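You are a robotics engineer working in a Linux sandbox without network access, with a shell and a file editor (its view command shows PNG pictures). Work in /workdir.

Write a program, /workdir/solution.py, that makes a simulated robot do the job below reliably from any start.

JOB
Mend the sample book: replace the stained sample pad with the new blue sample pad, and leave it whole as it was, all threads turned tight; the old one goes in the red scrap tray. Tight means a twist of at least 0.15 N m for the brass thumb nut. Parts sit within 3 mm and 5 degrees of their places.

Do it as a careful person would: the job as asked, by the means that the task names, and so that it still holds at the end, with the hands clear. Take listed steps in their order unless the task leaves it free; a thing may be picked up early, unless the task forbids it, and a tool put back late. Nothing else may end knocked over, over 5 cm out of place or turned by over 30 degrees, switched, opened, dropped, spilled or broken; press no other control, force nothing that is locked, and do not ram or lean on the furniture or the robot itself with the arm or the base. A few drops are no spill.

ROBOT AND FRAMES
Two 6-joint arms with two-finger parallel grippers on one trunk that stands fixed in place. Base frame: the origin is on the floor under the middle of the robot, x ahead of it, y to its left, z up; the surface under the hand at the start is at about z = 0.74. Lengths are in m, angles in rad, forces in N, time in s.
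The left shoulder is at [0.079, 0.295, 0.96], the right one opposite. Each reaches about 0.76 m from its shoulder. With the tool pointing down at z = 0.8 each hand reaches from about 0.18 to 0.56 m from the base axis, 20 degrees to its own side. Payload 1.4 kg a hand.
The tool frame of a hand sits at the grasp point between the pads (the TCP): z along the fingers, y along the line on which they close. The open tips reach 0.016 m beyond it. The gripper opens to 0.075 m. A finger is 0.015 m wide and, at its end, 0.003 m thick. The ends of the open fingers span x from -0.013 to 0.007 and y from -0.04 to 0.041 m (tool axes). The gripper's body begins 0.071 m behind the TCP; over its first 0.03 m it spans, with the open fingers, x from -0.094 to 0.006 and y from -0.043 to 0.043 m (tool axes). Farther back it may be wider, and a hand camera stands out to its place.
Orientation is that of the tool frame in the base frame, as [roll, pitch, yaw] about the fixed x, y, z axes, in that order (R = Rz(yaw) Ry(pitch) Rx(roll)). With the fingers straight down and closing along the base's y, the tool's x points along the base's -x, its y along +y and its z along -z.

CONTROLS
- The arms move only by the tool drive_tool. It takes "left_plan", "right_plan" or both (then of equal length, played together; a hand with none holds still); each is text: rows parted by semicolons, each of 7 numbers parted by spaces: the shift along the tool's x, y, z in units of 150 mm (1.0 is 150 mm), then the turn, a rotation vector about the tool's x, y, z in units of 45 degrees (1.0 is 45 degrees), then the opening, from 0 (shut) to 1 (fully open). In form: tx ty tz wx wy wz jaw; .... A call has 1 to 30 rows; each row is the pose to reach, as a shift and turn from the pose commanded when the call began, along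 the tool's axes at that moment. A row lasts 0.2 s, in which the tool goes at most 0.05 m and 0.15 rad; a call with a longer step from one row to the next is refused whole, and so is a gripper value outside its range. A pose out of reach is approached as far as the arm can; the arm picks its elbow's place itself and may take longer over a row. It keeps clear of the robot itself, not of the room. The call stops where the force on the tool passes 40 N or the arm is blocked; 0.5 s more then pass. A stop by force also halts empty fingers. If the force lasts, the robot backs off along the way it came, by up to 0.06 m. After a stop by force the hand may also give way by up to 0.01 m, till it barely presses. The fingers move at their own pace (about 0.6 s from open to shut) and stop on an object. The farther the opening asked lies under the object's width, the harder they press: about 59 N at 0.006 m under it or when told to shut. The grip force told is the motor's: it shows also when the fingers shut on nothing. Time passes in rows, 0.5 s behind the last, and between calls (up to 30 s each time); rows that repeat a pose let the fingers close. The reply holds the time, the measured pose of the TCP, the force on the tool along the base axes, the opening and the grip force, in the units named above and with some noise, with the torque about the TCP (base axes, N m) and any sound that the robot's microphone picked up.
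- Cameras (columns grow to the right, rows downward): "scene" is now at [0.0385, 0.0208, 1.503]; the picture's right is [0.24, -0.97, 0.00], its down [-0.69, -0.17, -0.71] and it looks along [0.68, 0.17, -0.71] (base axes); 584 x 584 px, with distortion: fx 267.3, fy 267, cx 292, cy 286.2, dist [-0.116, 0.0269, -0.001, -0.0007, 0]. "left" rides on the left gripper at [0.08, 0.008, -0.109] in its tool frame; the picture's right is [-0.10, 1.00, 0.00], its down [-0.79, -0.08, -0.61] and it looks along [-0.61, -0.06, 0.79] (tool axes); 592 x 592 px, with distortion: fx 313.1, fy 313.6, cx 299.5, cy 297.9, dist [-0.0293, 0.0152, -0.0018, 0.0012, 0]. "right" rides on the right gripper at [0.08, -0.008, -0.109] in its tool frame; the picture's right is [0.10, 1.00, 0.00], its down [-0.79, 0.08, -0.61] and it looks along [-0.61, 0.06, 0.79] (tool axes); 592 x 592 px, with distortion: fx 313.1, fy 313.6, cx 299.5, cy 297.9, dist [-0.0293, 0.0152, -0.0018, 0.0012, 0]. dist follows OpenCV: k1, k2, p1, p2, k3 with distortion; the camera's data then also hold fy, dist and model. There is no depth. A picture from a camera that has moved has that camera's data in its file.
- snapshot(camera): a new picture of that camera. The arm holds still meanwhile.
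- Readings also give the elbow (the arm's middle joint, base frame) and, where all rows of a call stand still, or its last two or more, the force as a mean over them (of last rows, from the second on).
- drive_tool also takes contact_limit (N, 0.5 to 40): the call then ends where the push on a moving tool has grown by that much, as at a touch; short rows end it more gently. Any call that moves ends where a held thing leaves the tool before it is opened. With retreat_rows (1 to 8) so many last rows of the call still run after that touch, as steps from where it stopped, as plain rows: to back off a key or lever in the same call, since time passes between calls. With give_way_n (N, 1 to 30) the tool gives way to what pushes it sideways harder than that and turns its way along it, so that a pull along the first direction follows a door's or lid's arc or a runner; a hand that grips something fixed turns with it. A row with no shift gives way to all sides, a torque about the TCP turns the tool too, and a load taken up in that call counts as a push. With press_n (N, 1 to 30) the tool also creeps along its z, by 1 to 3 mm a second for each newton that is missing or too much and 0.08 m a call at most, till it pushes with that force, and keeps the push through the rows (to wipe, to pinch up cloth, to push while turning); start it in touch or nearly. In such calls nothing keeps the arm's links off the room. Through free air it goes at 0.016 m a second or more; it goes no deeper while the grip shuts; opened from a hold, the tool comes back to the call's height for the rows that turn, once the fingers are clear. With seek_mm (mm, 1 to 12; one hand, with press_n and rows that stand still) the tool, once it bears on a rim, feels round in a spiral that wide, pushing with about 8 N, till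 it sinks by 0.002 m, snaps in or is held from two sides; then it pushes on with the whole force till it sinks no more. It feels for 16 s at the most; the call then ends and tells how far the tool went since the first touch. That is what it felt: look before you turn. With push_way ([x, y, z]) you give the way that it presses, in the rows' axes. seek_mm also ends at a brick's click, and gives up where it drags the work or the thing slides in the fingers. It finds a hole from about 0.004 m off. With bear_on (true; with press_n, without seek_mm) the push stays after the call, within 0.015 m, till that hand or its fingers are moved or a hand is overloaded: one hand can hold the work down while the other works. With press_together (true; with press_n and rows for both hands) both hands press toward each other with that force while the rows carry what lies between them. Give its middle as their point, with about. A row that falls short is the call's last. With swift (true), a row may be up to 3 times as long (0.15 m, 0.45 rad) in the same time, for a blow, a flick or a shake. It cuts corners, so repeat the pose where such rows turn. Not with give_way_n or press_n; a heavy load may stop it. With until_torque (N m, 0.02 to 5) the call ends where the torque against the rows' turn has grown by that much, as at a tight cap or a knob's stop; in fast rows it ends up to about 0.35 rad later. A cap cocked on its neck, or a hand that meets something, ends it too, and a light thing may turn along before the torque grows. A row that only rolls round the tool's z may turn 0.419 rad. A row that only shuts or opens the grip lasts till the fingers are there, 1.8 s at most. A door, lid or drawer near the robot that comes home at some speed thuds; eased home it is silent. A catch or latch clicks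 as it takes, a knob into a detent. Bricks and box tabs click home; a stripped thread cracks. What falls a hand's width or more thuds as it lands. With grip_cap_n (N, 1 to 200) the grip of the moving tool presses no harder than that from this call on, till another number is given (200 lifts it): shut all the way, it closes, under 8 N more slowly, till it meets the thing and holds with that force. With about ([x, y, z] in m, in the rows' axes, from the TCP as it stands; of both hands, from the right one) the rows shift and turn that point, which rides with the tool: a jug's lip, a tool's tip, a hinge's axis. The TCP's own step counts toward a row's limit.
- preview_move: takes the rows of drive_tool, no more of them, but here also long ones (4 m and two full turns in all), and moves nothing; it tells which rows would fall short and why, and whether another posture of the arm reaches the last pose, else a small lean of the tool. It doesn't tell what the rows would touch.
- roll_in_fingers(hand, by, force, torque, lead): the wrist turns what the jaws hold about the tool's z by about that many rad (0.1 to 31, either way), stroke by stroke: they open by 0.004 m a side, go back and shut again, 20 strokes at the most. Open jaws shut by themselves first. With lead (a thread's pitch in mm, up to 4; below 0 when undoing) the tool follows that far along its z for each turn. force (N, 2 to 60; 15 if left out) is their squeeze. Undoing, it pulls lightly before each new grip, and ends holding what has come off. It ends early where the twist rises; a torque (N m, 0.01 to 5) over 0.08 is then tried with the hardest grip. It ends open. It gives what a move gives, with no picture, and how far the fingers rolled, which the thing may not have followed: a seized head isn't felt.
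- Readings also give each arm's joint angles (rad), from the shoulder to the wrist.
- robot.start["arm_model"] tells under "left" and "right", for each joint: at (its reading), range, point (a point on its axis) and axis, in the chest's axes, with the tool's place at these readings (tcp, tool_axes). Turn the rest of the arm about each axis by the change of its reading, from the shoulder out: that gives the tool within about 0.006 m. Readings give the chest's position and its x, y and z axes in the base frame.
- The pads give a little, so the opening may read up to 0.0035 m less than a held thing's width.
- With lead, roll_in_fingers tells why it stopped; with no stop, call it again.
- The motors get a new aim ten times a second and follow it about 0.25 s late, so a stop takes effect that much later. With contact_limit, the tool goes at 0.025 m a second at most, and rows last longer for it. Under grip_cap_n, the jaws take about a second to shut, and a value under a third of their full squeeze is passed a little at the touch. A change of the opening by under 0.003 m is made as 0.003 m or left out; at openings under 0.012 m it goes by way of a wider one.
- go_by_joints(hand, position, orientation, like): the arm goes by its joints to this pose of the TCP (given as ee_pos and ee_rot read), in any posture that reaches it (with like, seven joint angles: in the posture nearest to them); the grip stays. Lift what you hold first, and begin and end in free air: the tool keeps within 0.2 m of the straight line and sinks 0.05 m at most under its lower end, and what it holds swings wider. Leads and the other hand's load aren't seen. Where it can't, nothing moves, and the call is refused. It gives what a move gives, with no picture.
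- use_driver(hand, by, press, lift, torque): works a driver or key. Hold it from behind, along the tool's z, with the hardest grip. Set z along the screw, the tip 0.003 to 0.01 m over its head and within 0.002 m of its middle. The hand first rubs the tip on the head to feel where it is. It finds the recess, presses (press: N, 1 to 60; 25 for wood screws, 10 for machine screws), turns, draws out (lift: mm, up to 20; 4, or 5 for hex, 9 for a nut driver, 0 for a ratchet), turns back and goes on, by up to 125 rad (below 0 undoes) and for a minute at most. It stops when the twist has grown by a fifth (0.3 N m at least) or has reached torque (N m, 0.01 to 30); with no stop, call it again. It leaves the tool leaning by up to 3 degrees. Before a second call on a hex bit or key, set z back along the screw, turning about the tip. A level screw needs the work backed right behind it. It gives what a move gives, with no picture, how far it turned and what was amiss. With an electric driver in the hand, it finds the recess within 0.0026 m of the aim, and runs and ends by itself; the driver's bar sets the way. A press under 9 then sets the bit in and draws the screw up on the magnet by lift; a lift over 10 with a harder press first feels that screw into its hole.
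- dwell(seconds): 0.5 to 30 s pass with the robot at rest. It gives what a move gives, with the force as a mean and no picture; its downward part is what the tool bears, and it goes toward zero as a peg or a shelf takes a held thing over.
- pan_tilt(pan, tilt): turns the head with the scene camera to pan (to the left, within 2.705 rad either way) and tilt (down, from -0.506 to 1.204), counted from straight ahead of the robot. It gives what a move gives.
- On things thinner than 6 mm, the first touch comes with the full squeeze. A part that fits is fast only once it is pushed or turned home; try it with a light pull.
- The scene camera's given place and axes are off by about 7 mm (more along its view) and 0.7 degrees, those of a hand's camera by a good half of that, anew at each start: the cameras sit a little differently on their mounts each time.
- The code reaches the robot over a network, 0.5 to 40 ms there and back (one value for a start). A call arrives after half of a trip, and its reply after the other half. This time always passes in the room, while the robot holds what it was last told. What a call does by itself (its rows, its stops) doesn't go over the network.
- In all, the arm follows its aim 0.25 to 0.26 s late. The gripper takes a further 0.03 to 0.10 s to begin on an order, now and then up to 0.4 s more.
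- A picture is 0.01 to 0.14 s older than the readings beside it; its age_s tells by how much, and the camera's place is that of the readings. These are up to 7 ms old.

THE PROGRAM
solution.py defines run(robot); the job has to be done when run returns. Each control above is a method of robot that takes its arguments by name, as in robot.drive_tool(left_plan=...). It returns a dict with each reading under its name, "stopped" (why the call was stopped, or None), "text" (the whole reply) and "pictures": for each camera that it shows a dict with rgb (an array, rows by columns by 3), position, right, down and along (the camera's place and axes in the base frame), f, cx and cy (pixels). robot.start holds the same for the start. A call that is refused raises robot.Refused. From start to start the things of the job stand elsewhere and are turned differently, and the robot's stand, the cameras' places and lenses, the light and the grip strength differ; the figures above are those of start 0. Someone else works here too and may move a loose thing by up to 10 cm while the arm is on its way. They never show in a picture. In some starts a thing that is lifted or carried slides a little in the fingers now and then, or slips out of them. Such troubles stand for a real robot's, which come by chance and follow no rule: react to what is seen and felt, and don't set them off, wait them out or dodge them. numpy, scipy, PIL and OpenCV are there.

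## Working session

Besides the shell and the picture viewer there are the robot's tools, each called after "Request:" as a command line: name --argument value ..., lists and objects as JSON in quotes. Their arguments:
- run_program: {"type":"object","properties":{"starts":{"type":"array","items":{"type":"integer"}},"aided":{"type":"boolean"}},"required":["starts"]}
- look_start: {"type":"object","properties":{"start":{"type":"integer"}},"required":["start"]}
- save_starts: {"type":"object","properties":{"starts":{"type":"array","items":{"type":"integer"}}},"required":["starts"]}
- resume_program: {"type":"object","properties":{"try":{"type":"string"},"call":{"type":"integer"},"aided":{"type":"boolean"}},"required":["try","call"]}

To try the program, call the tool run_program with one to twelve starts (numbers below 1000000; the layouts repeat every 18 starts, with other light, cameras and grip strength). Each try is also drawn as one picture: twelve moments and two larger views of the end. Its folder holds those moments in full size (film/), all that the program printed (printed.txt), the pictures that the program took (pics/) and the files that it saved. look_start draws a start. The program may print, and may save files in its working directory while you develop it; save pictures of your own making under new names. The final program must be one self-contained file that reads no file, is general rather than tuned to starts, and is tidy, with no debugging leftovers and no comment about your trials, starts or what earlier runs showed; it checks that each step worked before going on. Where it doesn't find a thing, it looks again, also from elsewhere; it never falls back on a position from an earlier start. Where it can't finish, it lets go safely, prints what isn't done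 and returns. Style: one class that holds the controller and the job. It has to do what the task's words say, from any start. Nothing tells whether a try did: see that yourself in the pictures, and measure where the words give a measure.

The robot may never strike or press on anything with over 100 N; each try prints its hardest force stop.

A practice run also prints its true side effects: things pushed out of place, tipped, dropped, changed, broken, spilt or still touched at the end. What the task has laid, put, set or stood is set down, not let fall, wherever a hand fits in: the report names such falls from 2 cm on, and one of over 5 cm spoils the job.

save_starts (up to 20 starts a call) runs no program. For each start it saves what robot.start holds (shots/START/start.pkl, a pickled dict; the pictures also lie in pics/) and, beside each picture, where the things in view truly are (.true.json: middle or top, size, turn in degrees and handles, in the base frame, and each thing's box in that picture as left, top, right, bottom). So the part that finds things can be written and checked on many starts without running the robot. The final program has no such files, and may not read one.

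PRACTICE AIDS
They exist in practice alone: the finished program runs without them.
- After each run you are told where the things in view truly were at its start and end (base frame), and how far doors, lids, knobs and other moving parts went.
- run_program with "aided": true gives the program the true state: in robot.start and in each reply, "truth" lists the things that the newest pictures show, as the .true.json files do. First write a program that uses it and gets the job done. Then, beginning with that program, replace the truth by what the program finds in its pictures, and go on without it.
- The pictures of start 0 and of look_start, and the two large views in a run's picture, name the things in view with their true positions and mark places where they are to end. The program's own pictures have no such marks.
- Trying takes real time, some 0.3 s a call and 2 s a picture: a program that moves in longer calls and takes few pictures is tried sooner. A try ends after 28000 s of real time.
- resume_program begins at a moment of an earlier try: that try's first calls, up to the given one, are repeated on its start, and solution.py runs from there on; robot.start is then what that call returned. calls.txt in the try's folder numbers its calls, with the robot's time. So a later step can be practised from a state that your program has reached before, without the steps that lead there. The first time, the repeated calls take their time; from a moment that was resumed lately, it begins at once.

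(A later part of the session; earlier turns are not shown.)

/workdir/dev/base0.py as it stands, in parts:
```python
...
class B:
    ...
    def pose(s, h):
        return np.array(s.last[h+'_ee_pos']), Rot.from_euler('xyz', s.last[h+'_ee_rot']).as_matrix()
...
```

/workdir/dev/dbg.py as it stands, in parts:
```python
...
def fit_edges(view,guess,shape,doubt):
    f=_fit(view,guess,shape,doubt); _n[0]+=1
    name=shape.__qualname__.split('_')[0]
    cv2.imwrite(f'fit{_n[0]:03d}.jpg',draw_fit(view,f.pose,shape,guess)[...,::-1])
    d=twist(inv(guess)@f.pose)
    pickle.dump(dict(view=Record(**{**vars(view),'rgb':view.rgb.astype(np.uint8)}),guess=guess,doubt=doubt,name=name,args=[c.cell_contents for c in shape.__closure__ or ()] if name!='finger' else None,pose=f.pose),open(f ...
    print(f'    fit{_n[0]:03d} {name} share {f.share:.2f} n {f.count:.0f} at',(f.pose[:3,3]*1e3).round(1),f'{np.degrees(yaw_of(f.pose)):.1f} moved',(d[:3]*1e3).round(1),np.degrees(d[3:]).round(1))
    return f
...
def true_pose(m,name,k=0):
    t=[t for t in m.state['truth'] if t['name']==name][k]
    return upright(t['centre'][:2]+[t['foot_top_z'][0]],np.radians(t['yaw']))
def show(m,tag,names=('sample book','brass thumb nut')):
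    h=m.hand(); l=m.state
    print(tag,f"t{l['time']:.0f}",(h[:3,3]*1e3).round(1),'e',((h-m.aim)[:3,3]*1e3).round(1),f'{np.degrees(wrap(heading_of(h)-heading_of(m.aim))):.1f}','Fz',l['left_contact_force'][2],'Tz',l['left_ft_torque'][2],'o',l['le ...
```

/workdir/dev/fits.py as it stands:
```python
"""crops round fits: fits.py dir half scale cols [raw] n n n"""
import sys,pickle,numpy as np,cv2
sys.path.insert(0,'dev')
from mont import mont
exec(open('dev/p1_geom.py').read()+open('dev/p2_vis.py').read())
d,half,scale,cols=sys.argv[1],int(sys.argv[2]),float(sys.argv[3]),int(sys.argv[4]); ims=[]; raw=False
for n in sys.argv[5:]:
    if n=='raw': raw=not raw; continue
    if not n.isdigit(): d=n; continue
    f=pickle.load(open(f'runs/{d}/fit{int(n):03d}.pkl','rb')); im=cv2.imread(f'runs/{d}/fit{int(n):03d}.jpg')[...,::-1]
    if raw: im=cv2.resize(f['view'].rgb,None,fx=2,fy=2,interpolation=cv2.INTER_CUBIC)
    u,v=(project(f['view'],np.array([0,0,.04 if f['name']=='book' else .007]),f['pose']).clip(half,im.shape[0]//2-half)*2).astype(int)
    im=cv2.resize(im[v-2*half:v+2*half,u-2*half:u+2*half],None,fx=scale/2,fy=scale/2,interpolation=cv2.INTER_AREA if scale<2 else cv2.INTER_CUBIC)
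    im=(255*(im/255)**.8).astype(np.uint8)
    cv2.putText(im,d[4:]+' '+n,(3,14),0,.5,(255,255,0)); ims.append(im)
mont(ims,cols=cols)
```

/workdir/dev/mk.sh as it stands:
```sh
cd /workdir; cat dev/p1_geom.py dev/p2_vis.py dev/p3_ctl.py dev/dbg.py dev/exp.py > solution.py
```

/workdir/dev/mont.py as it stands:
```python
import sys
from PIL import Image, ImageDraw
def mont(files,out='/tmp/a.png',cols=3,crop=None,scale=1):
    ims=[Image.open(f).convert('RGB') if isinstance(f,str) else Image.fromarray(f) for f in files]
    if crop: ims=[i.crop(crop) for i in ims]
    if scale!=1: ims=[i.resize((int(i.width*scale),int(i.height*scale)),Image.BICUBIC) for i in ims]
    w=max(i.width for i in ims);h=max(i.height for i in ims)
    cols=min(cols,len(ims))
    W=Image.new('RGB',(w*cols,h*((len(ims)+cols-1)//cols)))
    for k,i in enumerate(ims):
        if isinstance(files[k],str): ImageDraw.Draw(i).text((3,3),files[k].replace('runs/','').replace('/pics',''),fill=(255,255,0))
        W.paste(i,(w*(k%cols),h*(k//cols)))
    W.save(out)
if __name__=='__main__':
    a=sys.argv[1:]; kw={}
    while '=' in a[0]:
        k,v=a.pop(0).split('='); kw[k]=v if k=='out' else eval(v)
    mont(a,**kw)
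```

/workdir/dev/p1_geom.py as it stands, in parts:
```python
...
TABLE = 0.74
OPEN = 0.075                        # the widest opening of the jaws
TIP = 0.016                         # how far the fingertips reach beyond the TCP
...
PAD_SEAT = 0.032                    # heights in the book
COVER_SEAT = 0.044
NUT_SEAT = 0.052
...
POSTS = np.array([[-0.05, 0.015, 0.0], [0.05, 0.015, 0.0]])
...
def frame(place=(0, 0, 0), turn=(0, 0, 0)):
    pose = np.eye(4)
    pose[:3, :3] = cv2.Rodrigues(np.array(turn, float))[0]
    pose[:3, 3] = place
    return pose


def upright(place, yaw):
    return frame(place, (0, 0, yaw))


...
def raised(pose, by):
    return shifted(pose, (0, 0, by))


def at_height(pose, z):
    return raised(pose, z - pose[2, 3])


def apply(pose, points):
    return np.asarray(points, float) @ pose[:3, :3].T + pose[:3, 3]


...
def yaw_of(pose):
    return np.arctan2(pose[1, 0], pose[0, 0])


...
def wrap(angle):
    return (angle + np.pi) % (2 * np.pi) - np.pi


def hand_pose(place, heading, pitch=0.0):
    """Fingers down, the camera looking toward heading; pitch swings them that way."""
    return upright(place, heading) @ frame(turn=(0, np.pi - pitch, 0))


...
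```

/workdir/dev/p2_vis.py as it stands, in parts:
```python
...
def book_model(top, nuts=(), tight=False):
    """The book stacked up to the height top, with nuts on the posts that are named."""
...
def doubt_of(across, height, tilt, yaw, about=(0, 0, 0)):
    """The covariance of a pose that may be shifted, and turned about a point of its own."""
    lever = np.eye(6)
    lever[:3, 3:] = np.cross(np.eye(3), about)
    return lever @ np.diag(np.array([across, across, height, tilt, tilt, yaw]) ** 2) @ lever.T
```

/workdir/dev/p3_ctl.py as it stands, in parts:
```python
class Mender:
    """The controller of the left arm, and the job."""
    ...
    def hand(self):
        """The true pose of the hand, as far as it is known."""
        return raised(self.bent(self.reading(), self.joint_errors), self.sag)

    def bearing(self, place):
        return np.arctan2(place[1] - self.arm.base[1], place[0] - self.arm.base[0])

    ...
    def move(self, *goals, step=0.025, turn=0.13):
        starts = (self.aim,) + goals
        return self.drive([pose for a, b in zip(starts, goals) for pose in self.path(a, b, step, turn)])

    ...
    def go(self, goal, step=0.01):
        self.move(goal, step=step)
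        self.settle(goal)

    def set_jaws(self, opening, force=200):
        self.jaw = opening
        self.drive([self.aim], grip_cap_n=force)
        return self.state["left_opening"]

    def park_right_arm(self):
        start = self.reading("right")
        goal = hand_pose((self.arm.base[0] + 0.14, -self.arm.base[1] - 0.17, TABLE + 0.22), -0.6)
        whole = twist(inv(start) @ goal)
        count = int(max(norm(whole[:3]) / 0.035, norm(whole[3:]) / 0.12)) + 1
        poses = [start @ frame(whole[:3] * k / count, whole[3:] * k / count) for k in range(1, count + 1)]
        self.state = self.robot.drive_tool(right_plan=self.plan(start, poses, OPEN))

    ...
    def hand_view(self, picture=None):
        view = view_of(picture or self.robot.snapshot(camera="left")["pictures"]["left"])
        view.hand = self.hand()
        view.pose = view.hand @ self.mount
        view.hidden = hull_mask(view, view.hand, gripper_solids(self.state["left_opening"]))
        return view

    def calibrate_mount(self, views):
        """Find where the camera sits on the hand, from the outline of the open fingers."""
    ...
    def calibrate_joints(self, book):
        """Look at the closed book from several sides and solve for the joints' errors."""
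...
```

View /workdir/start0/pics/000_scene.png

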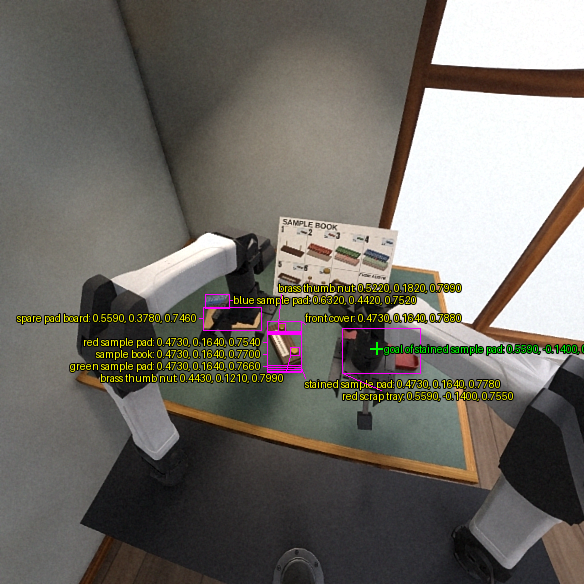

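```bash
cd /workdir && cat shots/10/pics/000_scene.true.json | head -c 5000; echo; cat runs/010_start10/log.txt | grep -v fit | cut -c1-260 | head -40; ls runs/010_start10 | grep -v fit
```

```text
{"time_s": 0.0, "things": [{"name": "sample book", "centre": [0.421, 0.186, 0.77], "size": [0.15, 0.058, 0.06], "yaw": -100.0, "tilt": 0, "foot_top_z": [0.74, 0.8], "box": [194, 301, 252, 321]}, {"name": "red sample pad", "centre": [0.421, 0.186, 0.754], "size": [0.148, 0.056, 0.012], "yaw": -100.0, "tilt": 0, "foot_top_z": [0.748, 0.76], "box": [193, 300, 251, 319]}, {"name": "green sample pad", "centre": [0.421, 0.186, 0.766], "size": [0.148, 0.056, 0.012], "yaw": -100.0, "tilt": 0, "foot_top_z": [0.76, 0.772], "box": [192, 298, 251, 317]}, {"name": "blue sample pad", "centre": [0.588, 0.508, 0.758], "size": [0.148, 0.056, 0.012], "yaw": -109.0, "tilt": 0, "foot_top_z": [0.752, 0.764], "box": [102, 243, 145, 270]}, {"name": "front cover", "centre": [0.421, 0.186, 0.788], "size": [0.15, 0.058, 0.008], "yaw": -100.0, "tilt": 0, "foot_top_z": [0.784, 0.792], "box": [190, 287, 250, 314]}, {"name": "brass thumb nut", "centre": [0.446, 0.232, 0.799], "size": [0.025, 0.025, 0.014], "yaw": -100.0, "tilt": 0, "foot_top_z": [0.792, 0.806], "box": [202, 284, 208, 294]}, {"name": "brass thumb nut", "centre": [0.428, 0.134, 0.799], "size": [0.025, 0.025, 0.014], "yaw": -100.0, "tilt": 0, "foot_top_z": [0.792, 0.806], "box": [234, 290, 245, 299]}, {"name": "stained sample pad", "centre": [0.421, 0.186, 0.778], "size": [0.148, 0.056, 0.012], "yaw": -100.0, "tilt": 0, "foot_top_z": [0.772, 0.784], "box": [191, 297, 250, 316]}, {"name": "scrap tray", "top": [0.481, -0.068, 0.744], "size": [0.234, 0.164], "yaw": -100.0}, {"name": "red scrap tray", "centre": [0.481, -0.068, 0.755], "size": [0.24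, 0.17, 0.03], "yaw": -100.0, "tilt": 0, "foot_top_z": [0.74, 0.77], "box": [267, 255, 360, 320]}, {"name": "spare pad board", "centre": [0.569, 0.51, 0.746], "size": [0.2, 0.1, 0.012], "yaw": -92.0, "tilt": 0, "foot_top_z": [0.74, 0.752], "box": [90, 249, 146, 279]}]}
calib 6 [ 0.01 -1.17  1.28 -1.32  0.27  0.98] [ 0.0001  0.0028  0.0001 -0.0037] 18.256964529856035
0 [ 0.4 -0.5 -2.2] up 0.1 t38 [427.1 133.2 810.8] e [-1.2  2.1 -5.9] -0.4 Fz -2.2 Tz 0.0 o 0.0235 30.6   sampl [420, 184, 770] -101 0 | brass [445, 230, 799] -101 0 | brass [426, 132, 799] 90 0
1 [ 0.3 -0.6 -1.8] up 0.1 t57 [426.5 132.1 814.8] e [-1.3  1.4 -5.9] -0.8 Fz -2.1 Tz -0.07 o 0.024 31.3   sampl [420, 184, 770] -101 0 | brass [445, 230, 799] -101 0 | brass [426, 132, 800] -76 0
2 [ 0.4 -0.5 -1.3] up -0.2 t77 [425.9 132.6 816. ] e [-1.9  1.7 -6.2] -0.6 Fz -2.4 Tz -0.06 o 0.0235 26.4   sampl [419, 184, 770] -101 0 | brass [445, 230, 799] -101 0 | brass [426, 132, 800] 118 0
3 [ 0.5 -0.5 -0.9] up -0.1 t99 [424.5 132.8 812.1] e [-3.4  1.9 -6.1] -0.7 Fz -1.7 Tz -0.08 o 0.024 31.0   sampl [418, 184, 770] -102 1 | brass [444, 229, 799] -102 1 | brass [424, 132, 801] -49 1
4 [ 0.3 -0.5 -0.6] up 0.4 t119 [424.3 132.4 816.7] e [-3.   1.7 -5.6] -0.6 Fz -1.5 Tz -0.04 o 0.0235 26.3   sampl [418, 184, 770] -102 0 | brass [443, 229, 799] -102 0 | brass [423, 131, 801] 146 0
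5 [ 0.4 -0.5 -0.1] up 0.2 t143 [423.9 132.1 815. ] e [-3.6  1.3 -5.8] -0.7 Fz -1.9 Tz -0.03 o 0.024 26.4   sampl [417, 184, 770] -102 0 | brass [443, 229, 799] -102 0 | brass [422, 131, 801] -21 0
6 [ 0.5 -0.5  0.2] up 0.3 t166 [423.7 131.  816.7] e [-3.3  0.5 -5.7] -0.4 Fz -2.3 Tz -0.08 o 0.0235 30.6   sampl [417, 183, 770] -102 0 | brass [443, 229, 799] -102 0 | brass [423, 131, 802] 175 0
7 [ 0.3 -0.5  0.7] up -0.0 t187 [424.3 132.2 818.3] e [-2.8  1.8 -6. ] -0.7 Fz -2.8 Tz -0.03 o 0.0238 31.4   sampl [417, 183, 770] -101 0 | brass [443, 228, 799] -101 0 | brass [423, 130, 802] 8 0
8 [ 0.6 -0.6  1.2] up 0.6 t208 [423.4 130.9 817.5] e [-3.7  0.5 -5.4] -0.5 Fz -2.8 Tz -0.07 o 0.0235 31.2   sampl [417, 182, 770] -102 0 | brass [443, 228, 799] -102 0 | brass [422, 130, 803] -157 0
9 [ 0.5 -0.4  1.7] up 0.6 t227 [423.2 130.1 817.7] e [-3.8 -0.2 -5.4] -0.8 Fz -3.4 Tz -0.01 o 0.0238 31.0   sampl [416, 182, 770] -102 0 | brass [442, 227, 799] -102 0 | brass [422, 129, 803] 36 0
10 [ 0.6 -0.6  2.4] up 0.9 t247 [423.  130.5 820.6] e [-3.9  0.4 -5.1] -0.5 Fz -2.4 Tz -0.02 o 0.0235 31.5   sampl [417, 181, 770] -102 0 | brass [442, 227, 799] -101 0 | brass [422, 129, 804] -129 0
11 [ 0.8 -0.5  2.9] up 0.6 t269 [422.6 131.3 816.9] e [-4.6  1.1 -5.4] -0.7 Fz -1.4 Tz -0.05 o 0.0235 31.4   sampl [416, 182, 770] -102 0 | brass [442, 227, 799] -102 0 | brass [421, 130, 804] 65 1
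12 [ 0.3 -0.3  2.9] up 0.5 t289 [422.3 129.9 820.3] e [-4.5 -0.2 -5.5] -0.2 Fz -1.8 Tz 0.0 o 0.0238 30.6   sampl [416, 182, 770] -102 0 | brass [442, 227, 799] -102 0 | brass [421, 129, 804] -102 1
13 [ 0.1 -0.1  4.3] up 0.5 t309 [421.9 129.7 819.6] e [-4.9 -0.4 -5.5] -0.5 Fz -3.7 Tz -0.06 o 0.0235 26.2   sampl [416, 181, 770] -102 0 | brass [442, 227, 799] -102 0 | brass [421, 129, 804] 91 1
14 [ 0.4 -0.4  4.5] up 0.2 t329 [421.6 129.9 819.2] e [-5.2 -0.2 -5.8] -0.7 Fz -0.8 Tz -0.03 o 0.024 25.9   sampl [415, 182, 770] -102 0 | brass [441, 227, 799] -102 0 | brass [420, 129, 804] -76 1
15 [ 0.5 -0.3  3.7] up 0.8 t349 [422.2 130.9 821.5] e [-4.2  0.8 -5.2] -0.4 Fz -1.0 Tz -0.05 o 0.0235 26.2   sampl [415, 181, 770] -102 0 | brass [442, 227, 799] -102 0 | brass [421, 129, 804] 118 1
16 [ 0.5 -0.4  3.5] up 0.6 t372 [422.1 129.7 820.4] e [-4.7 -0.3 -5.4] -0.6 Fz -1.9 Tz -0.06 o 0.024 26.0   sampl [415, 181, 770] -102 0 | brass [442, 227, 799] -102 0 | brass [421, 129, 804] -48 1
17 [ 0.2 -0.2  3.9] up 0.7 t395 [422.6 129.6 821.8] e [-4.  -0.4 -5.3] -0.5 Fz -1.8 Tz -0.02 o 0.0235 25.5   sampl [416, 181, 770] -102 0 | brass [442, 226, 799] -102 0 | brass [421, 128, 804] 148 0
18 [ 0.4 -0.3  3.9] up 0.5 t416 [422.4 131.1 822.1] e [-4.4  1.1 -5.5] -0.3 Fz -2.3 Tz 0.01 o 0.024 26.2   sampl [415, 181, 770] -102 0 | brass [441, 226, 799] -102 0 | brass [420, 128, 804] -19 1
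19 [ 0.5 -0.4  4.2] up 0.6 t436 [421.7 128.6 823.7] e [-4.8 -1.4 -5.4] -0.5 Fz -1.9 Tz -0.03 o 0.0232 31.0   sampl [415, 181, 770] -102 0 | brass [442, 226, 799] -102 0 | brass [421, 128, 804] 176 1
20 [ 0.4 -0.2  3.1] up 0.6 t456 [422.3 129.  824.8] e [-4.4 -1.  -5.4] -0.7 Fz -1.3 Tz -0.06 o 0.0238 31.5   sampl [416, 180, 770] -102 0 | brass [442, 226, 799] -102 0 | brass [421, 128, 804] 9 1
21 [ 0.4 -0.2  3.1] up 0.6 t478 [421.8 128.7 821.7] e [-5.1 -1.3 -5.4] -0.9 Fz -1.8 Tz -0.07 o 0.0235 26.0   sampl [415, 180, 770] -102 0 | brass [442, 226, 799] -102 0 | brass [421, 128, 804] -156 1
up t488 [422.8 132.6 835.1] e [-1.   1.1 -5.9] 0.2 Fz -1.4 Tz 0.02 o 0.0455 0.1   sampl [415, 180, 770] -102 0 | brass [442, 226, 799] -102 0 | brass [420, 128, 804] -156 0
down t496 [299.5 361.1 756.7] e [-0.5  1.1  4.7] -0.0 Fz 8.0 Tz -0.03 o 0.0455 0.0   sampl [415, 180, 770] -102 0 | brass [442, 226, 799] -102 0 | brass [420, 128, 804] -156 0
left t498 [299.2 361.5 844.4] e [-0.8  1.5 -5.6] 0.1 Fz -2.1 Tz 0.03 o 0.0455 0.0   sampl [415, 180, 770] -102 0 | brass [442, 226, 799] -102 0 | brass [420, 128, 804] -156 0
0 [ 0.8 -0.2 -1.4] up 0.2 t515 [437.8 223.2 810.3] e [-2.9  1.2 -5.8] -0.3 Fz -2.2 Tz -0.06 o 0.0238 31.3   sampl [463, 178, 770] -42 0 | brass [437, 224, 799] 93 0 | brass [511, 156, 804] -96 0
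1 [-0.   0.1 -1.8] up -0.1 t537 [439.3 220.6 811.1] e [-2.6  0.2 -6.1] -0.4 Fz -1.1 Tz -0.08 o 0.0235 31.0   sampl [465, 174, 770] -42 0 | brass [439, 220, 800] -77 0 | brass [513, 153, 804] -95 0
2 [-0.  -0.   1.6] up -0.4 t567 [446.1 217.5 810.5] e [ 1.4  1.3 -6.4] -0.2 Fz -2.3 Tz -0.07 o 0.021 26.3   sampl [475, 163, 770] -38 0 | brass [446, 206, 800] 115 0 | brass [525, 145, 804] -91 0
3 [ 0.  -0.   2.1] up 3.1 t600 [449.6 204.3 818.1] e [ 2.9 -8.  -2.9] -0.2 Fz -1.5 Tz -0.02 o 0.0 0.1   sampl [473, 181, 770] -40 0 | brass [445, 226, 800] 112 0 | brass [521, 162, 804] -93 0
4 [ 0.  -0.   1.5] up 3.5 t624 [451.3 208.  816.3] e [ 3.1 -5.5 -2.5] -0.3 Fz 0.0 Tz -0.05 o 0.0 14.9   sampl [470, 184, 770] -39 0 | brass [441, 227, 800] 84 0 | brass [519, 165, 804] -92 0
5 [ 0.   0.  -0.5] up 0.2 t658 [446.9 210.9 810.2] e [-0.3 -2.1 -5.8] -0.3 Fz -0.8 Tz -0.03 o 0.0 15.1   sampl [463, 188, 770] -36 0 | brass [432, 230, 800] 94 0 | brass [513, 171, 804] -62 0
6 [0.  0.  2.3] up 8.5 t692 [450.7 211.4 818.5] e [ 4.1 -1.   2.5] -0.3 Fz 1.0 Tz -0.02 o 0.0 28.7   sampl [456, 188, 770] -33 0 | brass [423, 229, 800] 98 0 | brass [507, 174, 804] 5 0
7 [-0.   0.   0.4] up 1.9 t722 [445.7 210.5 812.5] e [-1.7 -1.1 -4.1] -0.3 Fz 0.3 Tz 0.06 o 0.0 41.1   sampl [453, 192, 770] -27 0 | brass [416, 230, 800] 104 0 | brass [505, 184, 804] 165 0
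8 [0.  0.  1.9] up 1.4 t756 [446.6 211.8 813.2] e [-2.2 -0.9 -4.6] -0.2 Fz 0.0 Tz -0.06 o 0.0 25.1   sampl [467, 186, 770] -28 0 | brass [430, 224, 800] 102 0 | brass [519, 177, 804] -126 0
9 [-0.   0.   2.6] up 2.2 t789 [445.  214.3 813.3] e [-2.9 -1.7 -3.8] -0.5 Fz -3.7 Tz -0.06 o 0.0 40.9   sampl [462, 198, 770] -18 0 | brass [420, 229, 800] 111 0 | brass [515, 197, 804] 27 0
up t791 [444.9 215.6 831.6] e [-3.  -0.4 -5.5] -0.3 Fz -1.8 Tz 0.0 o 0.0 41.0   sampl [462, 198, 770] -18 0 | brass [420, 229, 800] 111 0 | brass [515, 197, 804] 27 0
down t797 [300.3 298.5 756.5] e [ 0.3 -1.5  4.5] 0.2 Fz 6.6 Tz 0.04 o 0.0 40.4   sampl [462, 198, 770] -18 0 | brass [420, 229, 800] 111 0 | brass [515, 197, 804] 27 0
left t800 [296.1 298.4 845.6] e [-3.9 -1.6 -4.4] -0.0 Fz -2.6 Tz 0.03 o 0.0452 0.0   sampl [462, 198, 770] -18 0 | brass [420, 229, 800] 111 0 | brass [515, 197, 804] 27 0
calls.txt
film
film.png
log.txt
pics
printed.txt
solution.py
state.pkl
```

```bash
cd /workdir && ls runs/004_start0/pics runs/003_start0/pics runs/007_start0/pics | head -60; python dev/mont.py cols=3 scale=0.7 $(ls runs/004_start0/pics/*.png | head -9)
```

```text
runs/003_start0/pics:
000_left.json
000_left.png
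000_right.json
000_right.png
000_scene.json
000_scene.png
004_scene.json
004_scene.png

runs/004_start0/pics:
000_left.json
000_left.png
000_right.json
000_right.png
000_scene.json
000_scene.png
004_scene.json
004_scene.png
009_left.json
009_left.png
013_left.json
013_left.png
017_left.json
017_left.png
021_left.json
021_left.png

runs/007_start0/pics:
000_left.json
000_left.png
000_right.json
000_right.png
000_scene.json
000_scene.png
004_scene.json
004_scene.png
007_left.json
007_left.png
009_left.json
009_left.png
011_left.json
011_left.png
014_left.json
014_left.png
018_left.json
018_left.png
020_left.json
020_left.png
022_left.json
022_left.png
024_left.json
024_left.png
027_left.json
027_left.png
029_left.json
029_left.png
031_left.json
031_left.png
033_left.json
```

View /tmp/a.png

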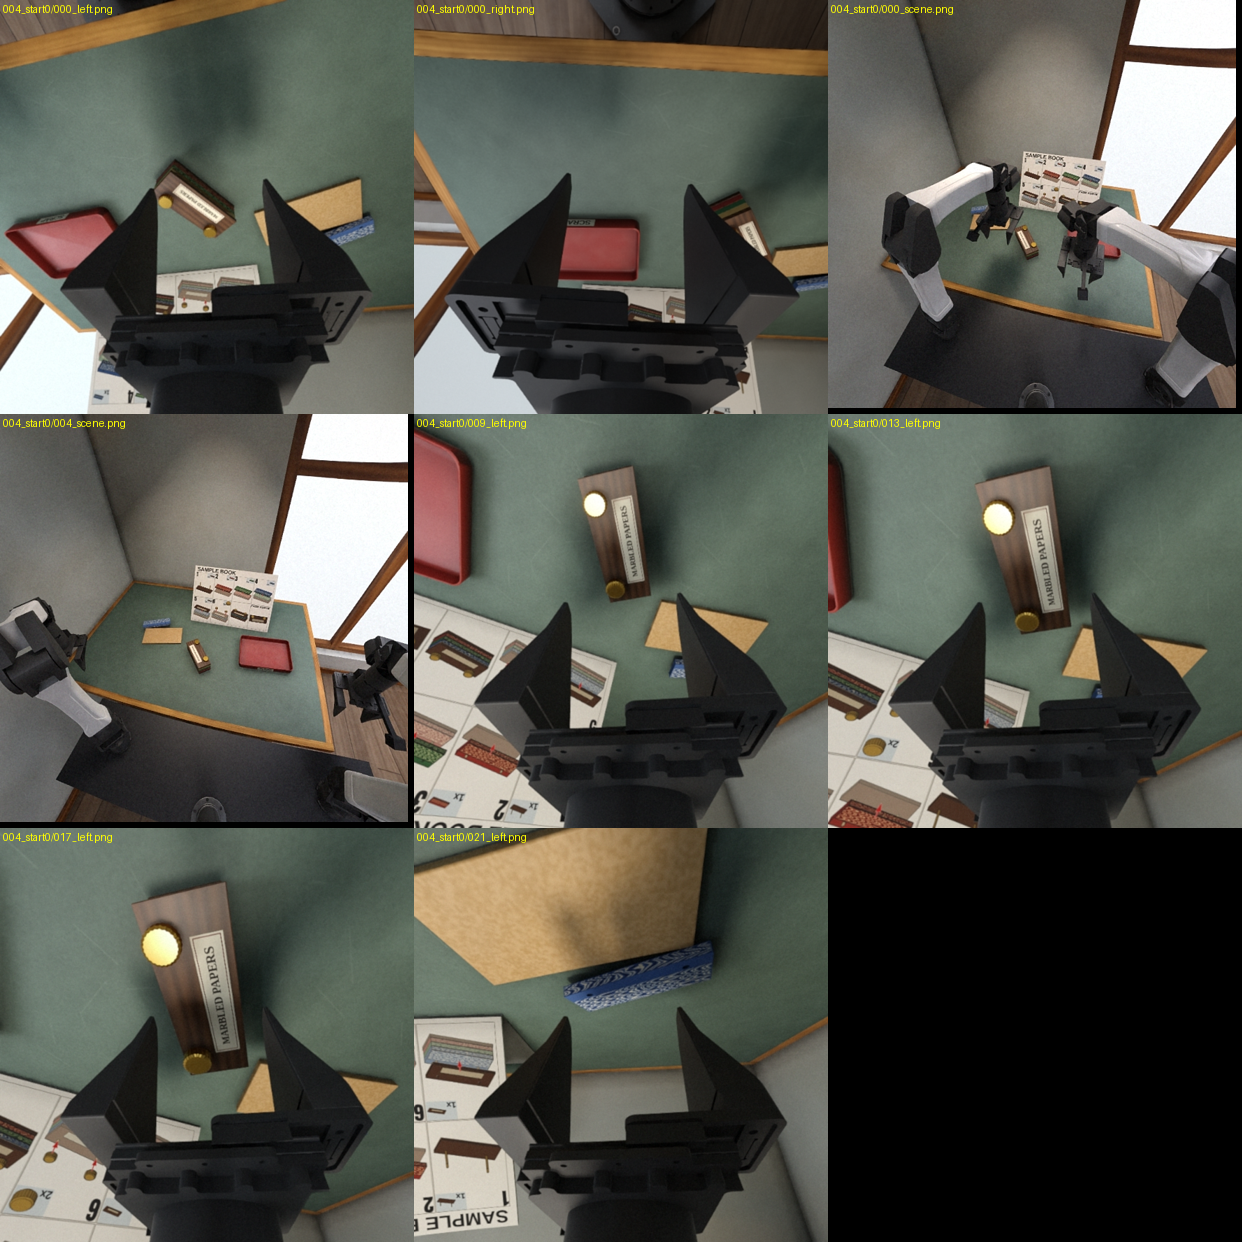

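```bash
cd /workdir && head -5 runs/010_start10/calls.txt | cut -c1-200; cat dev/t7.py; python dev/fits.py 010_start10 70 2.5 4 3 5 41 43 raw 3 5 41 43; grep -n "fit00[2-6]\|fit04[0-4]" runs/010_start10/log.txt
```

```text
1 3.3 s drive_tool
2 6.9 s drive_tool
3 6.9 s snapshot
4 9.7 s drive_tool
5 9.7 s snapshot
import sys,pickle,glob; sys.path.insert(0,'dev')
exec(open('dev/p1_geom.py').read()+open('dev/p2_vis.py').read())
np.set_printoptions(precision=2,suppress=True,linewidth=200)
K=pickle.load(open('/tmp/kin.pkl','rb')); rows={'far':[],'near':[],'inner':[]}
for s,(X,L,am) in K.items():
    for l,fn in zip(L,sorted(glob.glob(f'runs/007_start{s}/c*.pkl'))):
        v=view_of(pickle.load(open(fn,'rb'))['pictures']['left']); v.pose=np.eye(4); v.hidden=hull_mask(v,X,gripper_solids(.075))
        T=fit_edges(v,l[4],book_model(NUT_SEAT,(0,1)),doubt_of(.001,.001,.01,.01)).pose; eye=inv(T)[:3,3]
        for foot in POSTS+[0,0,NUT_SEAT]:
            tw=np.arctan2(*(eye-foot)[1::-1]); hd=norm((eye-foot)[:2]); cot=hd/(eye-foot)[2]
            if cot<.3: continue
            for name,mid,z in(('far',tw+np.pi,.012),('near',tw,.002),('inner',tw,.012)):
                for a in np.linspace(-1.3,1.3,9):
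                    an=mid+a+np.linspace(-.15,.15,8); r=np.arange(.0095,.0150,.0001)
                    P=foot+[0,0,z]+r[:,None,None]*np.stack([np.cos(an),np.sin(an),0*an],-1); uv=project(v,P,T)
                    if not in_sight(v,uv).all(): continue
                    c=sample(v.rgb,uv).mean(1); g=(c[:-10]-c[10:])/(c.mean(0)+20)
                    y=(g[:,0]+g[:,1])/2-g[:,2] if name!='inner' else g.mean(1)
                    if y.max()>.1: rows[name].append((np.cos(a)*cot*(1 if name=='far' else -1),r[5+y.argmax()]*1e3,y.max()))
for n,R in rows.items():
    R=np.array(R); s=least_squares(lambda p:p[0]+p[1]*R[:,0]-R[:,1],[12,0],loss='cauchy',f_scale=.3); print(n,len(R),'r, dz',s.x,'mad',np.median(abs(s.fun)),'strength',np.percentile(R[:,2],[10,50,90]))
2:    fit002 book share 0.70 n 48 at [419.2 184.2 738.1] -101.4 moved [ 2.1 -1.4 -1.9] [-1.8  0.3 -1.4]
3:    fit003 book share 0.71 n 57 at [422.4 184.9 737.7] -101.1 moved [ 0.9  1.5 -2.3] [-0.9 -0.2 -1.1]
4:    fit004 book share 0.86 n 70 at [420.8 186.3 738.3] -101.3 moved [-0.2 -0.3 -1.7] [-1.3 -0.1 -1.3]
5:    fit005 book share 0.81 n 71 at [423.  186.5 737.3] -101.2 moved [-0.9  1.9 -2.7] [-1.1  0.3 -1.2]
6:    fit006 book share 0.83 n 70 at [421.1 188.6 737.4] -101.2 moved [-2.6 -0.4 -2.6] [-1.4  0.3 -1.2]
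48:    fit040 book share 0.84 n 43 at [418.  180.7 740.7] -102.2 moved [0.4 1.7 0.5] [ 0.2 -0.4 -0. ]
49:    fit041 nut share 0.45 n 7 at [422.4 128.6 794.2] 0.0 moved [ 0.4 -0.4 -1.9] [0. 0. 0.]
50:    fit042 book share 0.82 n 48 at [416.3 181.1 740.7] -101.8 moved [-0.1 -1.7 -0. ] [-0.2 -0.4  0.4]
51:    fit043 nut share 0.43 n 7 at [421.3 128.9 793.7] 0.0 moved [ 0.3 -0.5 -2.3] [0. 0. 0.]
53:    fit044 book share 0.83 n 41 at [417.4 180.3 740.6] -101.7 moved [ 0.5  1.2 -0. ] [ 0.2 -0.3  0.1]
```

View /tmp/a.png

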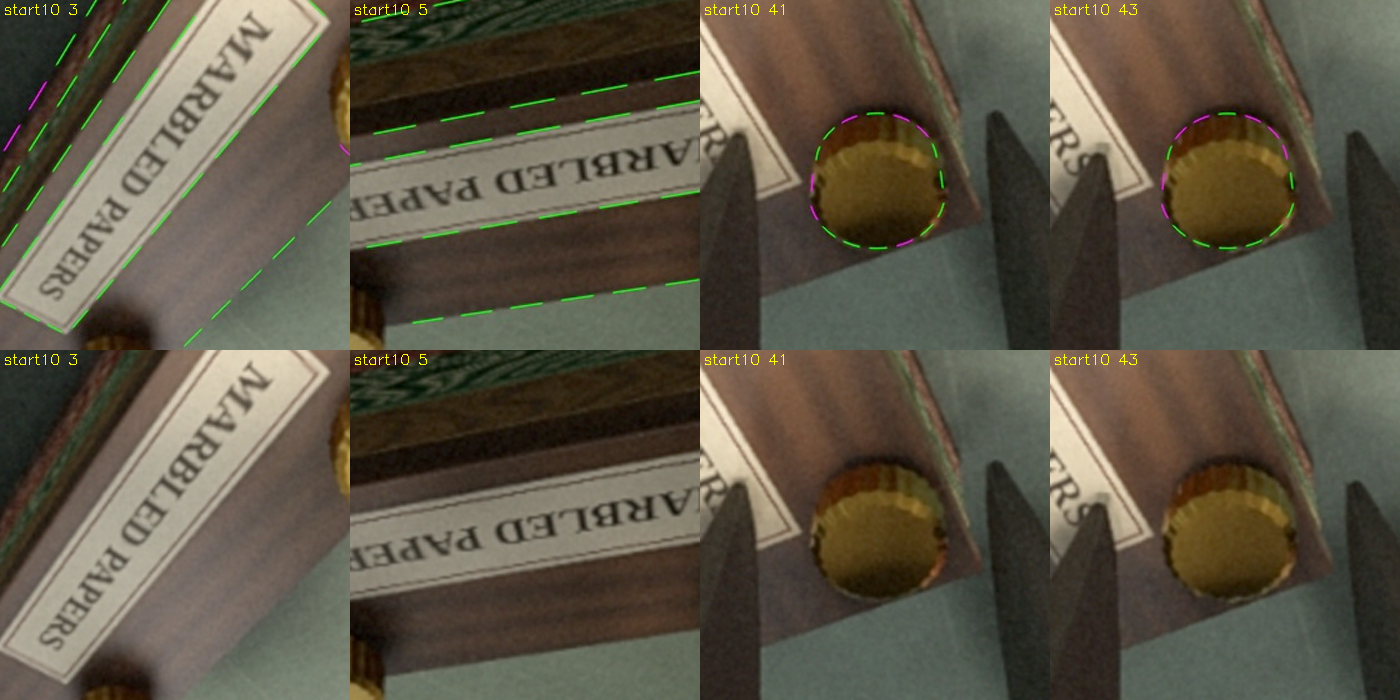

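```bash
cd /workdir && cat >> dev/dbg.py <<'EOF'
class Counted:
    def __init__(s,robot): s.r=robot; s.n=0; s.start=robot.start; s.Refused=robot.Refused
    def __getattr__(s,k):
        def f(**kw):
            out=getattr(s.r,k)(**kw); s.n+=1
            snd=[l for l in out['text'].split('\n') if 'sound' in l or 'heard' in l]
            if out.get('stopped') or snd: print('   !!',s.n,k,out.get('stopped'),snd)
            return out
        return f
def checkpoint(m,name,**more):
    m.move(m.aim)
    pickle.dump(({k:v for k,v in vars(m).items() if k not in('robot','state')},m.robot.n,more),open(f'ck_{name}.pkl','wb')); print('CHECKPOINT',name,m.robot.n)
def restore(robot,run,name):
    st,n,more=pickle.load(open(f'/workdir/runs/{run}/ck_{name}.pkl','rb'))
    m=Mender.__new__(Mender); vars(m).update(st); m.robot=Counted(robot); m.robot.n=n; m.state=robot.start
    return m,Record(**more)
def keep(m,name,**more):
    v=m.hand_view(); pickle.dump(dict(view=Record(**{**vars(v),'rgb':v.rgb.astype(np.uint8)}),truth=m.state.get('truth'),**more),open(f'v_{name}.pkl','wb'))
    cv2.imwrite(f'v_{name}.png',v.rgb[...,::-1]); return v
EOF
cat > dev/exp.py <<'EOF'
def travel(m,goal,clear=TABLE+.11):
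    h=max(m.aim[2,3],goal[2,3],clear)
    m.move(at_height(m.aim,h),at_height(goal,h),goal)
def see_book(m,book,top,nuts=()):
    f=fit_edges(m.hand_view(),upright(book[:3,3],yaw_of(book)),book_model(top,nuts),doubt_of(.004,.0015,.006,.04,(0,0,top)))
    return f.pose
def along(m,pose):
    h=yaw_of(pose); az=m.bearing(pose[:3,3])
    return h if abs(wrap(h-az))<=np.pi/2+.1 else h+np.pi
def run(robot):
    sys.stdout=open('log.txt','w',buffering=1)
    m=Mender(Counted(robot)); book=true_pose(m,'sample book')
    m.calibrate_mount([m.hand_view(robot.start['pictures']['left'])])
    m.park_right_arm()
    book=m.calibrate_joints(book)
    # move the book
    g=hand_pose(book[:3,3]+[0,0,.05],yaw_of(book)); travel(m,raised(g,.03)); book=see_book(m,book,NUT_SEAT,(0,1))
    g=hand_pose(book[:3,3]+[0,0,.05],yaw_of(book)); m.go(g); m.set_jaws(0,40); show(m,'gripped'); held=inv(m.hand())@book
    m.move(raised(g,.015),step=.005); show(m,'lifted')
    book=upright((.38,.19,TABLE),m.bearing(np.array([.38,.19]))-np.pi/2); g=hand_pose(book[:3,3]+[0,0,.05],yaw_of(book))
    m.move(raised(g,.015)); show(m,'over'); m.move(raised(g,-.002),step=.004); show(m,'down'); m.set_jaws(OPEN); m.move(raised(g,.05)); book=see_book(m,book,NUT_SEAT,(0,1))
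    spots=[]
    for post in (1,0):
      nut=apply(book,POSTS[post]+[0,0,NUT_SEAT]); az=m.bearing(nut); home=nut.copy(); rise=0
      m.jaw=.045; travel(m,hand_pose(nut+[0,0,.04],az-1.7))
      for i in range(13):
        for k in range(2 if i else 3):
            book=see_book(m,book,NUT_SEAT,(0,1))
            nut=apply(book,POSTS[post]+[0,0,NUT_SEAT+rise])
            g=hand_pose(nut+[0,0,TIP+.003],az-1.7)@frame((.003,0,0))
            if norm((g-m.hand())[:3,3])<.002: break
            m.go(g)
        m.set_jaws(0,30)
        back=np.r_[(home-nut)[:2]*.8,.0005]
        m.move(*[hand_pose(nut+[0,0,TIP+.003]+back*(a+1.7)/3.4,az+a)@frame((.003,0,0)) for a in np.linspace(-1.7,1.7,29)[1:]]); rise=min(.005,rise+.0008*3.4/6.283)
        show(m,f'stroke {i}')
        if i==12: break
        m.set_jaws(.045)
        m.move(hand_pose(nut+back*.3+[0,0,TIP+.003],az-1.7)@frame((.003,0,0)))
      checkpoint(m,f'loose{post}',book=book)
      g=m.hand()
      for dz in (4,8,12,16,25):
        m.move(raised(g,dz/1e3),step=.004); show(m,f'up {dz}'); keep(m,f'up{post}_{dz}',book=book)
      spot=np.array([.30,.32+.07*post,TABLE]); spots.append(spot)
      travel(m,hand_pose(spot+[0,0,.04],0)); keep(m,f'held{post}'); m.move(hand_pose(spot+[0,0,.014],0),step=.003); show(m,'down')
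      m.set_jaws(.045); keep(m,f'table{post}_0'); m.move(hand_pose(spot+[0,0,.05],0)); keep(m,f'table{post}_1'); show(m,'left')
    checkpoint(m,'nuts',book=book,spots=spots)
    N=('sample book','front cover','stained sample pad','green sample pad')
    for name,seat,top,spot in(('cover',COVER_SEAT,NUT_SEAT,(.42,.37)),('old',PAD_SEAT,COVER_SEAT,(.3,.03))):
        m.jaw=OPEN; g=hand_pose(book[:3,3]+[0,0,seat+TIP+.002],yaw_of(book)); travel(m,raised(g,.03)); book=see_book(m,book,top); keep(m,name+'_above',book=book)
        g=hand_pose(book[:3,3]+[0,0,seat+TIP+(.001 if name=='cover' else .003)],yaw_of(book)); m.go(g); book=see_book(m,book,top); keep(m,name+'_at',book=book)
        m.set_jaws(0,25); show(m,'gripped',N); g=m.hand()
        for dz in (5,10,20,30,45):
            m.move(raised(g,dz/1e3),step=.004); show(m,f'up {dz}',N)
        keep(m,name+'_up',book=book)
        p=hand_pose((*spot,g[2,3]-seat),m.bearing(np.array(spot))-np.pi/2)
        travel(m,raised(p,.02)); keep(m,name+'_held'); m.move(raised(p,-.004),step=.004); show(m,'down',N); m.set_jaws(OPEN); m.move(raised(p,.05)); keep(m,name+'_table'); show(m,'left',N)
    travel(m,hand_pose(book[:3,3]+[0,0,.08],yaw_of(book))); book=see_book(m,book,PAD_SEAT); keep(m,'open',book=book)
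    checkpoint(m,'open',book=book,spots=spots)
EOF
sh dev/mk.sh
```

```text
(no output)
```

Request:
run_program --starts '[10]' --aided true

```text
start 10: the program ran to its end; ended at 635 s after 446 calls; force stops 0; side effects: none; picture: runs/011_start10/film.png
truly, at the start (base frame, m): sample book middle [0.421, 0.186, 0.77], turned -100.0 degrees; red sample pad middle [0.421, 0.186, 0.754], turned -100.0 degrees; green sample pad middle [0.421, 0.186, 0.766], turned -100.0 degrees; blue sample pad middle [0.588, 0.508, 0.758], turned -109.0 degrees; front cover middle [0.421, 0.186, 0.788], turned -100.0 degrees; brass thumb nut middle [0.446, 0.232, 0.799], turned -100.0 degrees; brass thumb nut middle [0.428, 0.134, 0.799], turned -100.0 degrees; stained sample pad middle [0.421, 0.186, 0.778], turned -100.0 degrees; scrap tray top [0.481, -0.068, 0.744], turned -100.0 degrees; red scrap tray middle [0.481, -0.068, 0.755], turned -100.0 degrees; spare pad board middle [0.569, 0.51, 0.746], turned -92.0 degrees
truly, at the end (base frame, m): sample book middle [0.376, 0.093, 0.77], turned 95.0 degrees; red sample pad middle [0.376, 0.093, 0.754], turned 95.0 degrees; green sample pad middle [0.376, 0.093, 0.766], turned 95.0 degrees; blue sample pad middle [0.588, 0.508, 0.758], turned -109.0 degrees; front cover middle [0.376, 0.093, 0.788], turned 95.0 degrees; brass thumb nut middle [0.365, 0.041, 0.799], turned 95.0 degrees; brass thumb nut middle [0.304, 0.392, 0.747], turned -170.0 degrees; stained sample pad middle [0.376, 0.093, 0.778], turned 95.0 degrees; scrap tray top [0.482, -0.068, 0.744], turned -100.0 degrees; red scrap tray middle [0.482, -0.068, 0.755], turned -100.0 degrees; sample book leaflet middle [0.779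, 0.123, 0.873], turned -104.0 degrees
[ WARN:0@337.325] global loadsave.cpp:1063 imwrite_ Unsupported depth image for selected encoder is fallbacked to CV_8U.
```

```bash
cd /workdir && cut -c1-230 runs/011_start10/log.txt | grep -v "stroke [1-9] \|fit01[3-9]\|fit02[0-9]" | head -50; cd runs/011_start10; python ../../dev/mont.py cols=3 scale=0.75 v_up1_4.png v_up1_12.png v_up1_25.png v_held1.png v_table1_0.png v_table1_1.png
```

```text
    fit001 finger share 0.94 n 40 at [-1.   1.3  2.2] 0.1 moved [-1.   1.3  2.2] [0.3 0.1 0.1]
    fit002 book share 0.70 n 48 at [419.2 184.2 738.1] -101.4 moved [ 2.1 -1.4 -1.9] [-1.8  0.3 -1.4]
    fit003 book share 0.72 n 57 at [422.1 184.7 738.4] -101.1 moved [ 1.1  1.3 -1.6] [-0.9 -0.2 -1.1]
    fit004 book share 0.88 n 72 at [420.7 186.1 738.2] -101.4 moved [-0.  -0.3 -1.8] [-1.3 -0.2 -1.4]
    fit005 book share 0.83 n 73 at [423.2 186.3 737.5] -101.2 moved [-0.7  2.1 -2.5] [-1.   0.3 -1.2]
    fit006 book share 0.81 n 69 at [421.1 188.4 737.4] -101.3 moved [-2.4 -0.3 -2.6] [-1.3  0.2 -1.3]
    fit007 book share 0.75 n 47 at [418.6 188.9 737.6] -101.0 moved [-2.4 -2.8 -2.4] [-1.9 -0.4 -1. ]
calib 6 [ 0.01 -1.29  1.47 -1.36  0.31  1.01] [ 0.0001  0.002   0.0003 -0.0039] 19.157592737134664
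    fit008 book share 0.83 n 46 at [420.9 185.  739.9] -100.4 moved [ 1.6 -1.8 -0.1] [-0.2  0.2 -0.2]
gripped t30 [420.7 185.3 787.2] e [ 0.6  0.8 -0.4] 0.2 Fz 0.1 Tz -0.03 o 0.057 36.0   sampl [421, 186, 770] -100 0 | brass [445, 232, 799] -100 0 | brass [428, 134, 799] -100 0
lifted t31 [412.9 188.8 790.7] e [ -8.    3.8 -14.2] 0.2 Fz -6.1 Tz 0.02 o 0.057 35.8   sampl [413, 189, 773] -100 2 | brass [438, 235, 801] -100 2 | brass [421, 136, 801] -100 2
over t32 [372.6 192.  794.6] e [ -7.4   2.  -10.4] 0.2 Fz -5.4 Tz 0.07 o 0.057 36.1   sampl [372, 192, 777] -109 2 | brass [404, 234, 805] -109 2 | brass [372, 139, 806] -109 2
down t33 [375.1 191.  787. ] e [-4.9  1.  -1. ] 0.2 Fz 0.3 Tz -0.01 o 0.057 35.7   sampl [375, 190, 770] -109 1 | brass [407, 232, 799] -109 1 | brass [375, 138, 799] -109 1
    fit009 book share 0.80 n 49 at [372.9 189.3 740.1] -109.1 moved [ 2.9 -6.5  0.1] [-0.1  0.2 -0.1]
    fit010 book share 0.78 n 37 at [373.9 189.  739.2] -108.9 moved [-0.   1.1 -0.9] [-0.1 -0.4  0.2]
    fit011 book share 0.77 n 31 at [374.4 190.6 739.4] -108.7 moved [-1.7 -0.   0.3] [-0.  -0.4  0.1]
    fit012 book share 0.74 n 30 at [374.4 190.5 739.6] -108.6 moved [ 0.  -0.   0.2] [ 0.  -0.4  0.1]
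stroke 0 t49 [365.6 130.7 810. ] e [-4.5 -3.9 -1.5] -1.4 Fz 0.4 Tz -0.11 o 0.0235 26.1   sampl [372, 77, 770] 79 0 | brass [347, 31, 799] 79 0 | brass [366, 130, 799] 83 0
    fit030 book share 0.13 n 5 at [357.1 197.2 739.1] -112.9 moved [-0.  -1.3 -0.5] [ 0.1 -0.   0.1]
    fit031 book share 0.08 n 3 at [356.9 194.7 739.3] -112.7 moved [2.4 0.8 0.2] [ 0.2 -0.   0.2]
    fit032 book share 0.11 n 5 at [360.6 194.5 739.7] -113.4 moved [-1.3  3.5  0.4] [-0.  -0.  -0.7]
stroke 10 t241 [356.6 141.5 816. ] e [-9.8  6.2  0.5] -1.1 Fz 2.7 Tz -0.1 o 0.0235 32.3   sampl [377, 92, 770] 95 0 | brass [365, 41, 799] 95 0 | brass [356, 141, 803] -129 0
    fit033 book share 0.10 n 4 at [359.  196.9 739.9] -113.9 moved [-1.6 -2.4  0.3] [ 0.2 -0.  -0.5]
    fit034 book share 0.10 n 4 at [358.7 195.9 740.2] -112.9 moved [1.1 0.1 0.3] [-0.1 -0.   1. ]
stroke 11 t261 [356.5 140.2 817.4] e [-9.6  4.6  1. ] -1.1 Fz 0.9 Tz -0.08 o 0.024 31.0   sampl [377, 93, 770] 95 0 | brass [365, 41, 799] 95 0 | brass [357, 141, 804] 64 0
    fit035 book share 0.10 n 4 at [357.1 196.  740.3] -114.4 moved [ 0.5 -1.5  0.1] [-0.  -0.  -1.5]
    fit036 book share 0.11 n 5 at [360.6 196.3 740.4] -114.8 moved [-1.6  3.   0.1] [ 0.  -0.  -0.4]
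stroke 12 t281 [356.  140.  817.8] e [-10.1   4.3   0.9] -0.8 Fz 1.9 Tz -0.05 o 0.0238 25.5   sampl [377, 93, 770] 95 0 | brass [365, 42, 799] 95 0 | brass [356, 141, 804] -102 2
CHECKPOINT loose1 185
up 4 t283 [354.9 142.  820.1] e [-1.2  1.9 -1.6] 0.1 Fz -0.7 Tz 0.06 o 0.0238 26.0   sampl [377, 93, 770] 95 0 | brass [365, 42, 799] 95 0 | brass [356, 142, 807] -102 2
up 8 t284 [354.8 140.7 822.3] e [-1.3  0.6 -3.4] -0.1 Fz -3.1 Tz -0.01 o 0.0238 25.8   sampl [377, 93, 770] 95 0 | brass [365, 42, 799] 95 0 | brass [357, 142, 808] -102 2
up 12 t285 [354.8 141.5 825.1] e [-1.3  1.4 -4.6] -0.1 Fz -1.2 Tz 0.01 o 0.0238 25.8   sampl [377, 93, 770] 95 0 | brass [365, 42, 799] 95 0 | brass [356, 142, 811] -102 2
up 16 t286 [354.9 141.2 828.3] e [-1.2  1.1 -5.4] -0.1 Fz -1.9 Tz 0.01 o 0.0238 25.7   sampl [377, 93, 770] 95 0 | brass [365, 42, 799] 95 0 | brass [356, 142, 814] -102 2
up 25 t287 [355.7 141.6 838.4] e [-0.4  1.5 -4.3] -0.1 Fz -1.0 Tz 0.03 o 0.0238 25.8   sampl [377, 93, 770] 95 0 | brass [365, 42, 799] 95 0 | brass [356, 142, 825] -102 2
down t293 [300.8 390.5 760.5] e [0.8 0.5 6.5] 0.2 Fz 6.0 Tz 0.01 o 0.0238 25.8   sampl [377, 93, 770] 95 0 | brass [365, 42, 799] 95 0 | brass [304, 392, 747] -170 1
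left t295 [300.9 389.9 786.9] e [ 0.9 -0.1 -3.1] 0.2 Fz -3.0 Tz -0.05 o 0.0447 0.1   sampl [377, 93, 770] 95 0 | brass [365, 42, 799] 95 0 | brass [304, 392, 747] -170 0
    fit037 book share 0.06 n 3 at [360.3 196.9 739.5] -115.7 moved [-0.5 -0.5 -0.9] [-0.   0.  -0.9]
    fit038 book share 0.10 n 4 at [360.7 195.7 740.1] -118.1 moved [0.9 0.9 0.7] [-0.   0.1 -2.5]
    fit039 book share 0.11 n 4 at [359.2 192.7 740.5] -118.7 moved [3.4 0.1 0.4] [-0.   0.  -0.5]
stroke 0 t318 [395.2 231.3 811. ] e [ 0.   0.1 -1.1] -0.3 Fz -1.1 Tz -0.08 o 0.0 11.6   sampl [377, 93, 770] 95 0 | brass [365, 42, 799] 95 0 | brass [304, 392, 747] -170 0
    fit040 book share 0.13 n 5 at [358.3 192.  740.3] -119.5 moved [ 1.  -0.4 -0.2] [-0.  -0.  -0.8]
    fit041 book share 0.10 n 4 at [358.5 189.7 740.4] -120.8 moved [2.  1.3 0. ] [-0.  -0.  -1.3]
    fit042 book share 0.09 n 3 at [357.9 189.  740.4] -120.4 moved [ 0.9 -0.2  0. ] [ 0.  -0.   0.3]
    fit043 book share 0.06 n 2 at [356.3 190.8 740.5] -121.1 moved [-0.7 -2.3  0.1] [-0.   0.  -0.7]
    fit044 book share 0.10 n 4 at [357.6 187.9 741.3] -121.1 moved [1.8 2.6 0.9] [0. 0. 0.]
    fit045 book share 0.08 n 3 at [358.4 185.1 741.6] -120.4 moved [2.  2.1 0.3] [-0.   0.   0.7]
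    fit046 book share 0.10 n 4 at [357.3 187.1 742.3] -119.6 moved [-1.2 -2.   0.7] [ 0.  -0.   0.8]
    fit047 book share 0.10 n 4 at [357.1 186.5 743.7] -119.5 moved [0.6 0.1 1.4] [0.  0.1 0.1]
    fit048 book share 0.11 n 4 at [355.6 185.5 743.6] -118.8 moved [ 1.6 -0.9 -0.1] [-0.  -0.   0.7]
    fit049 book share 0.08 n 3 at [354.9 184.1 744.7] -120.5 moved [1.6 0.1 1.1] [ 0.  -0.  -1.6]
```

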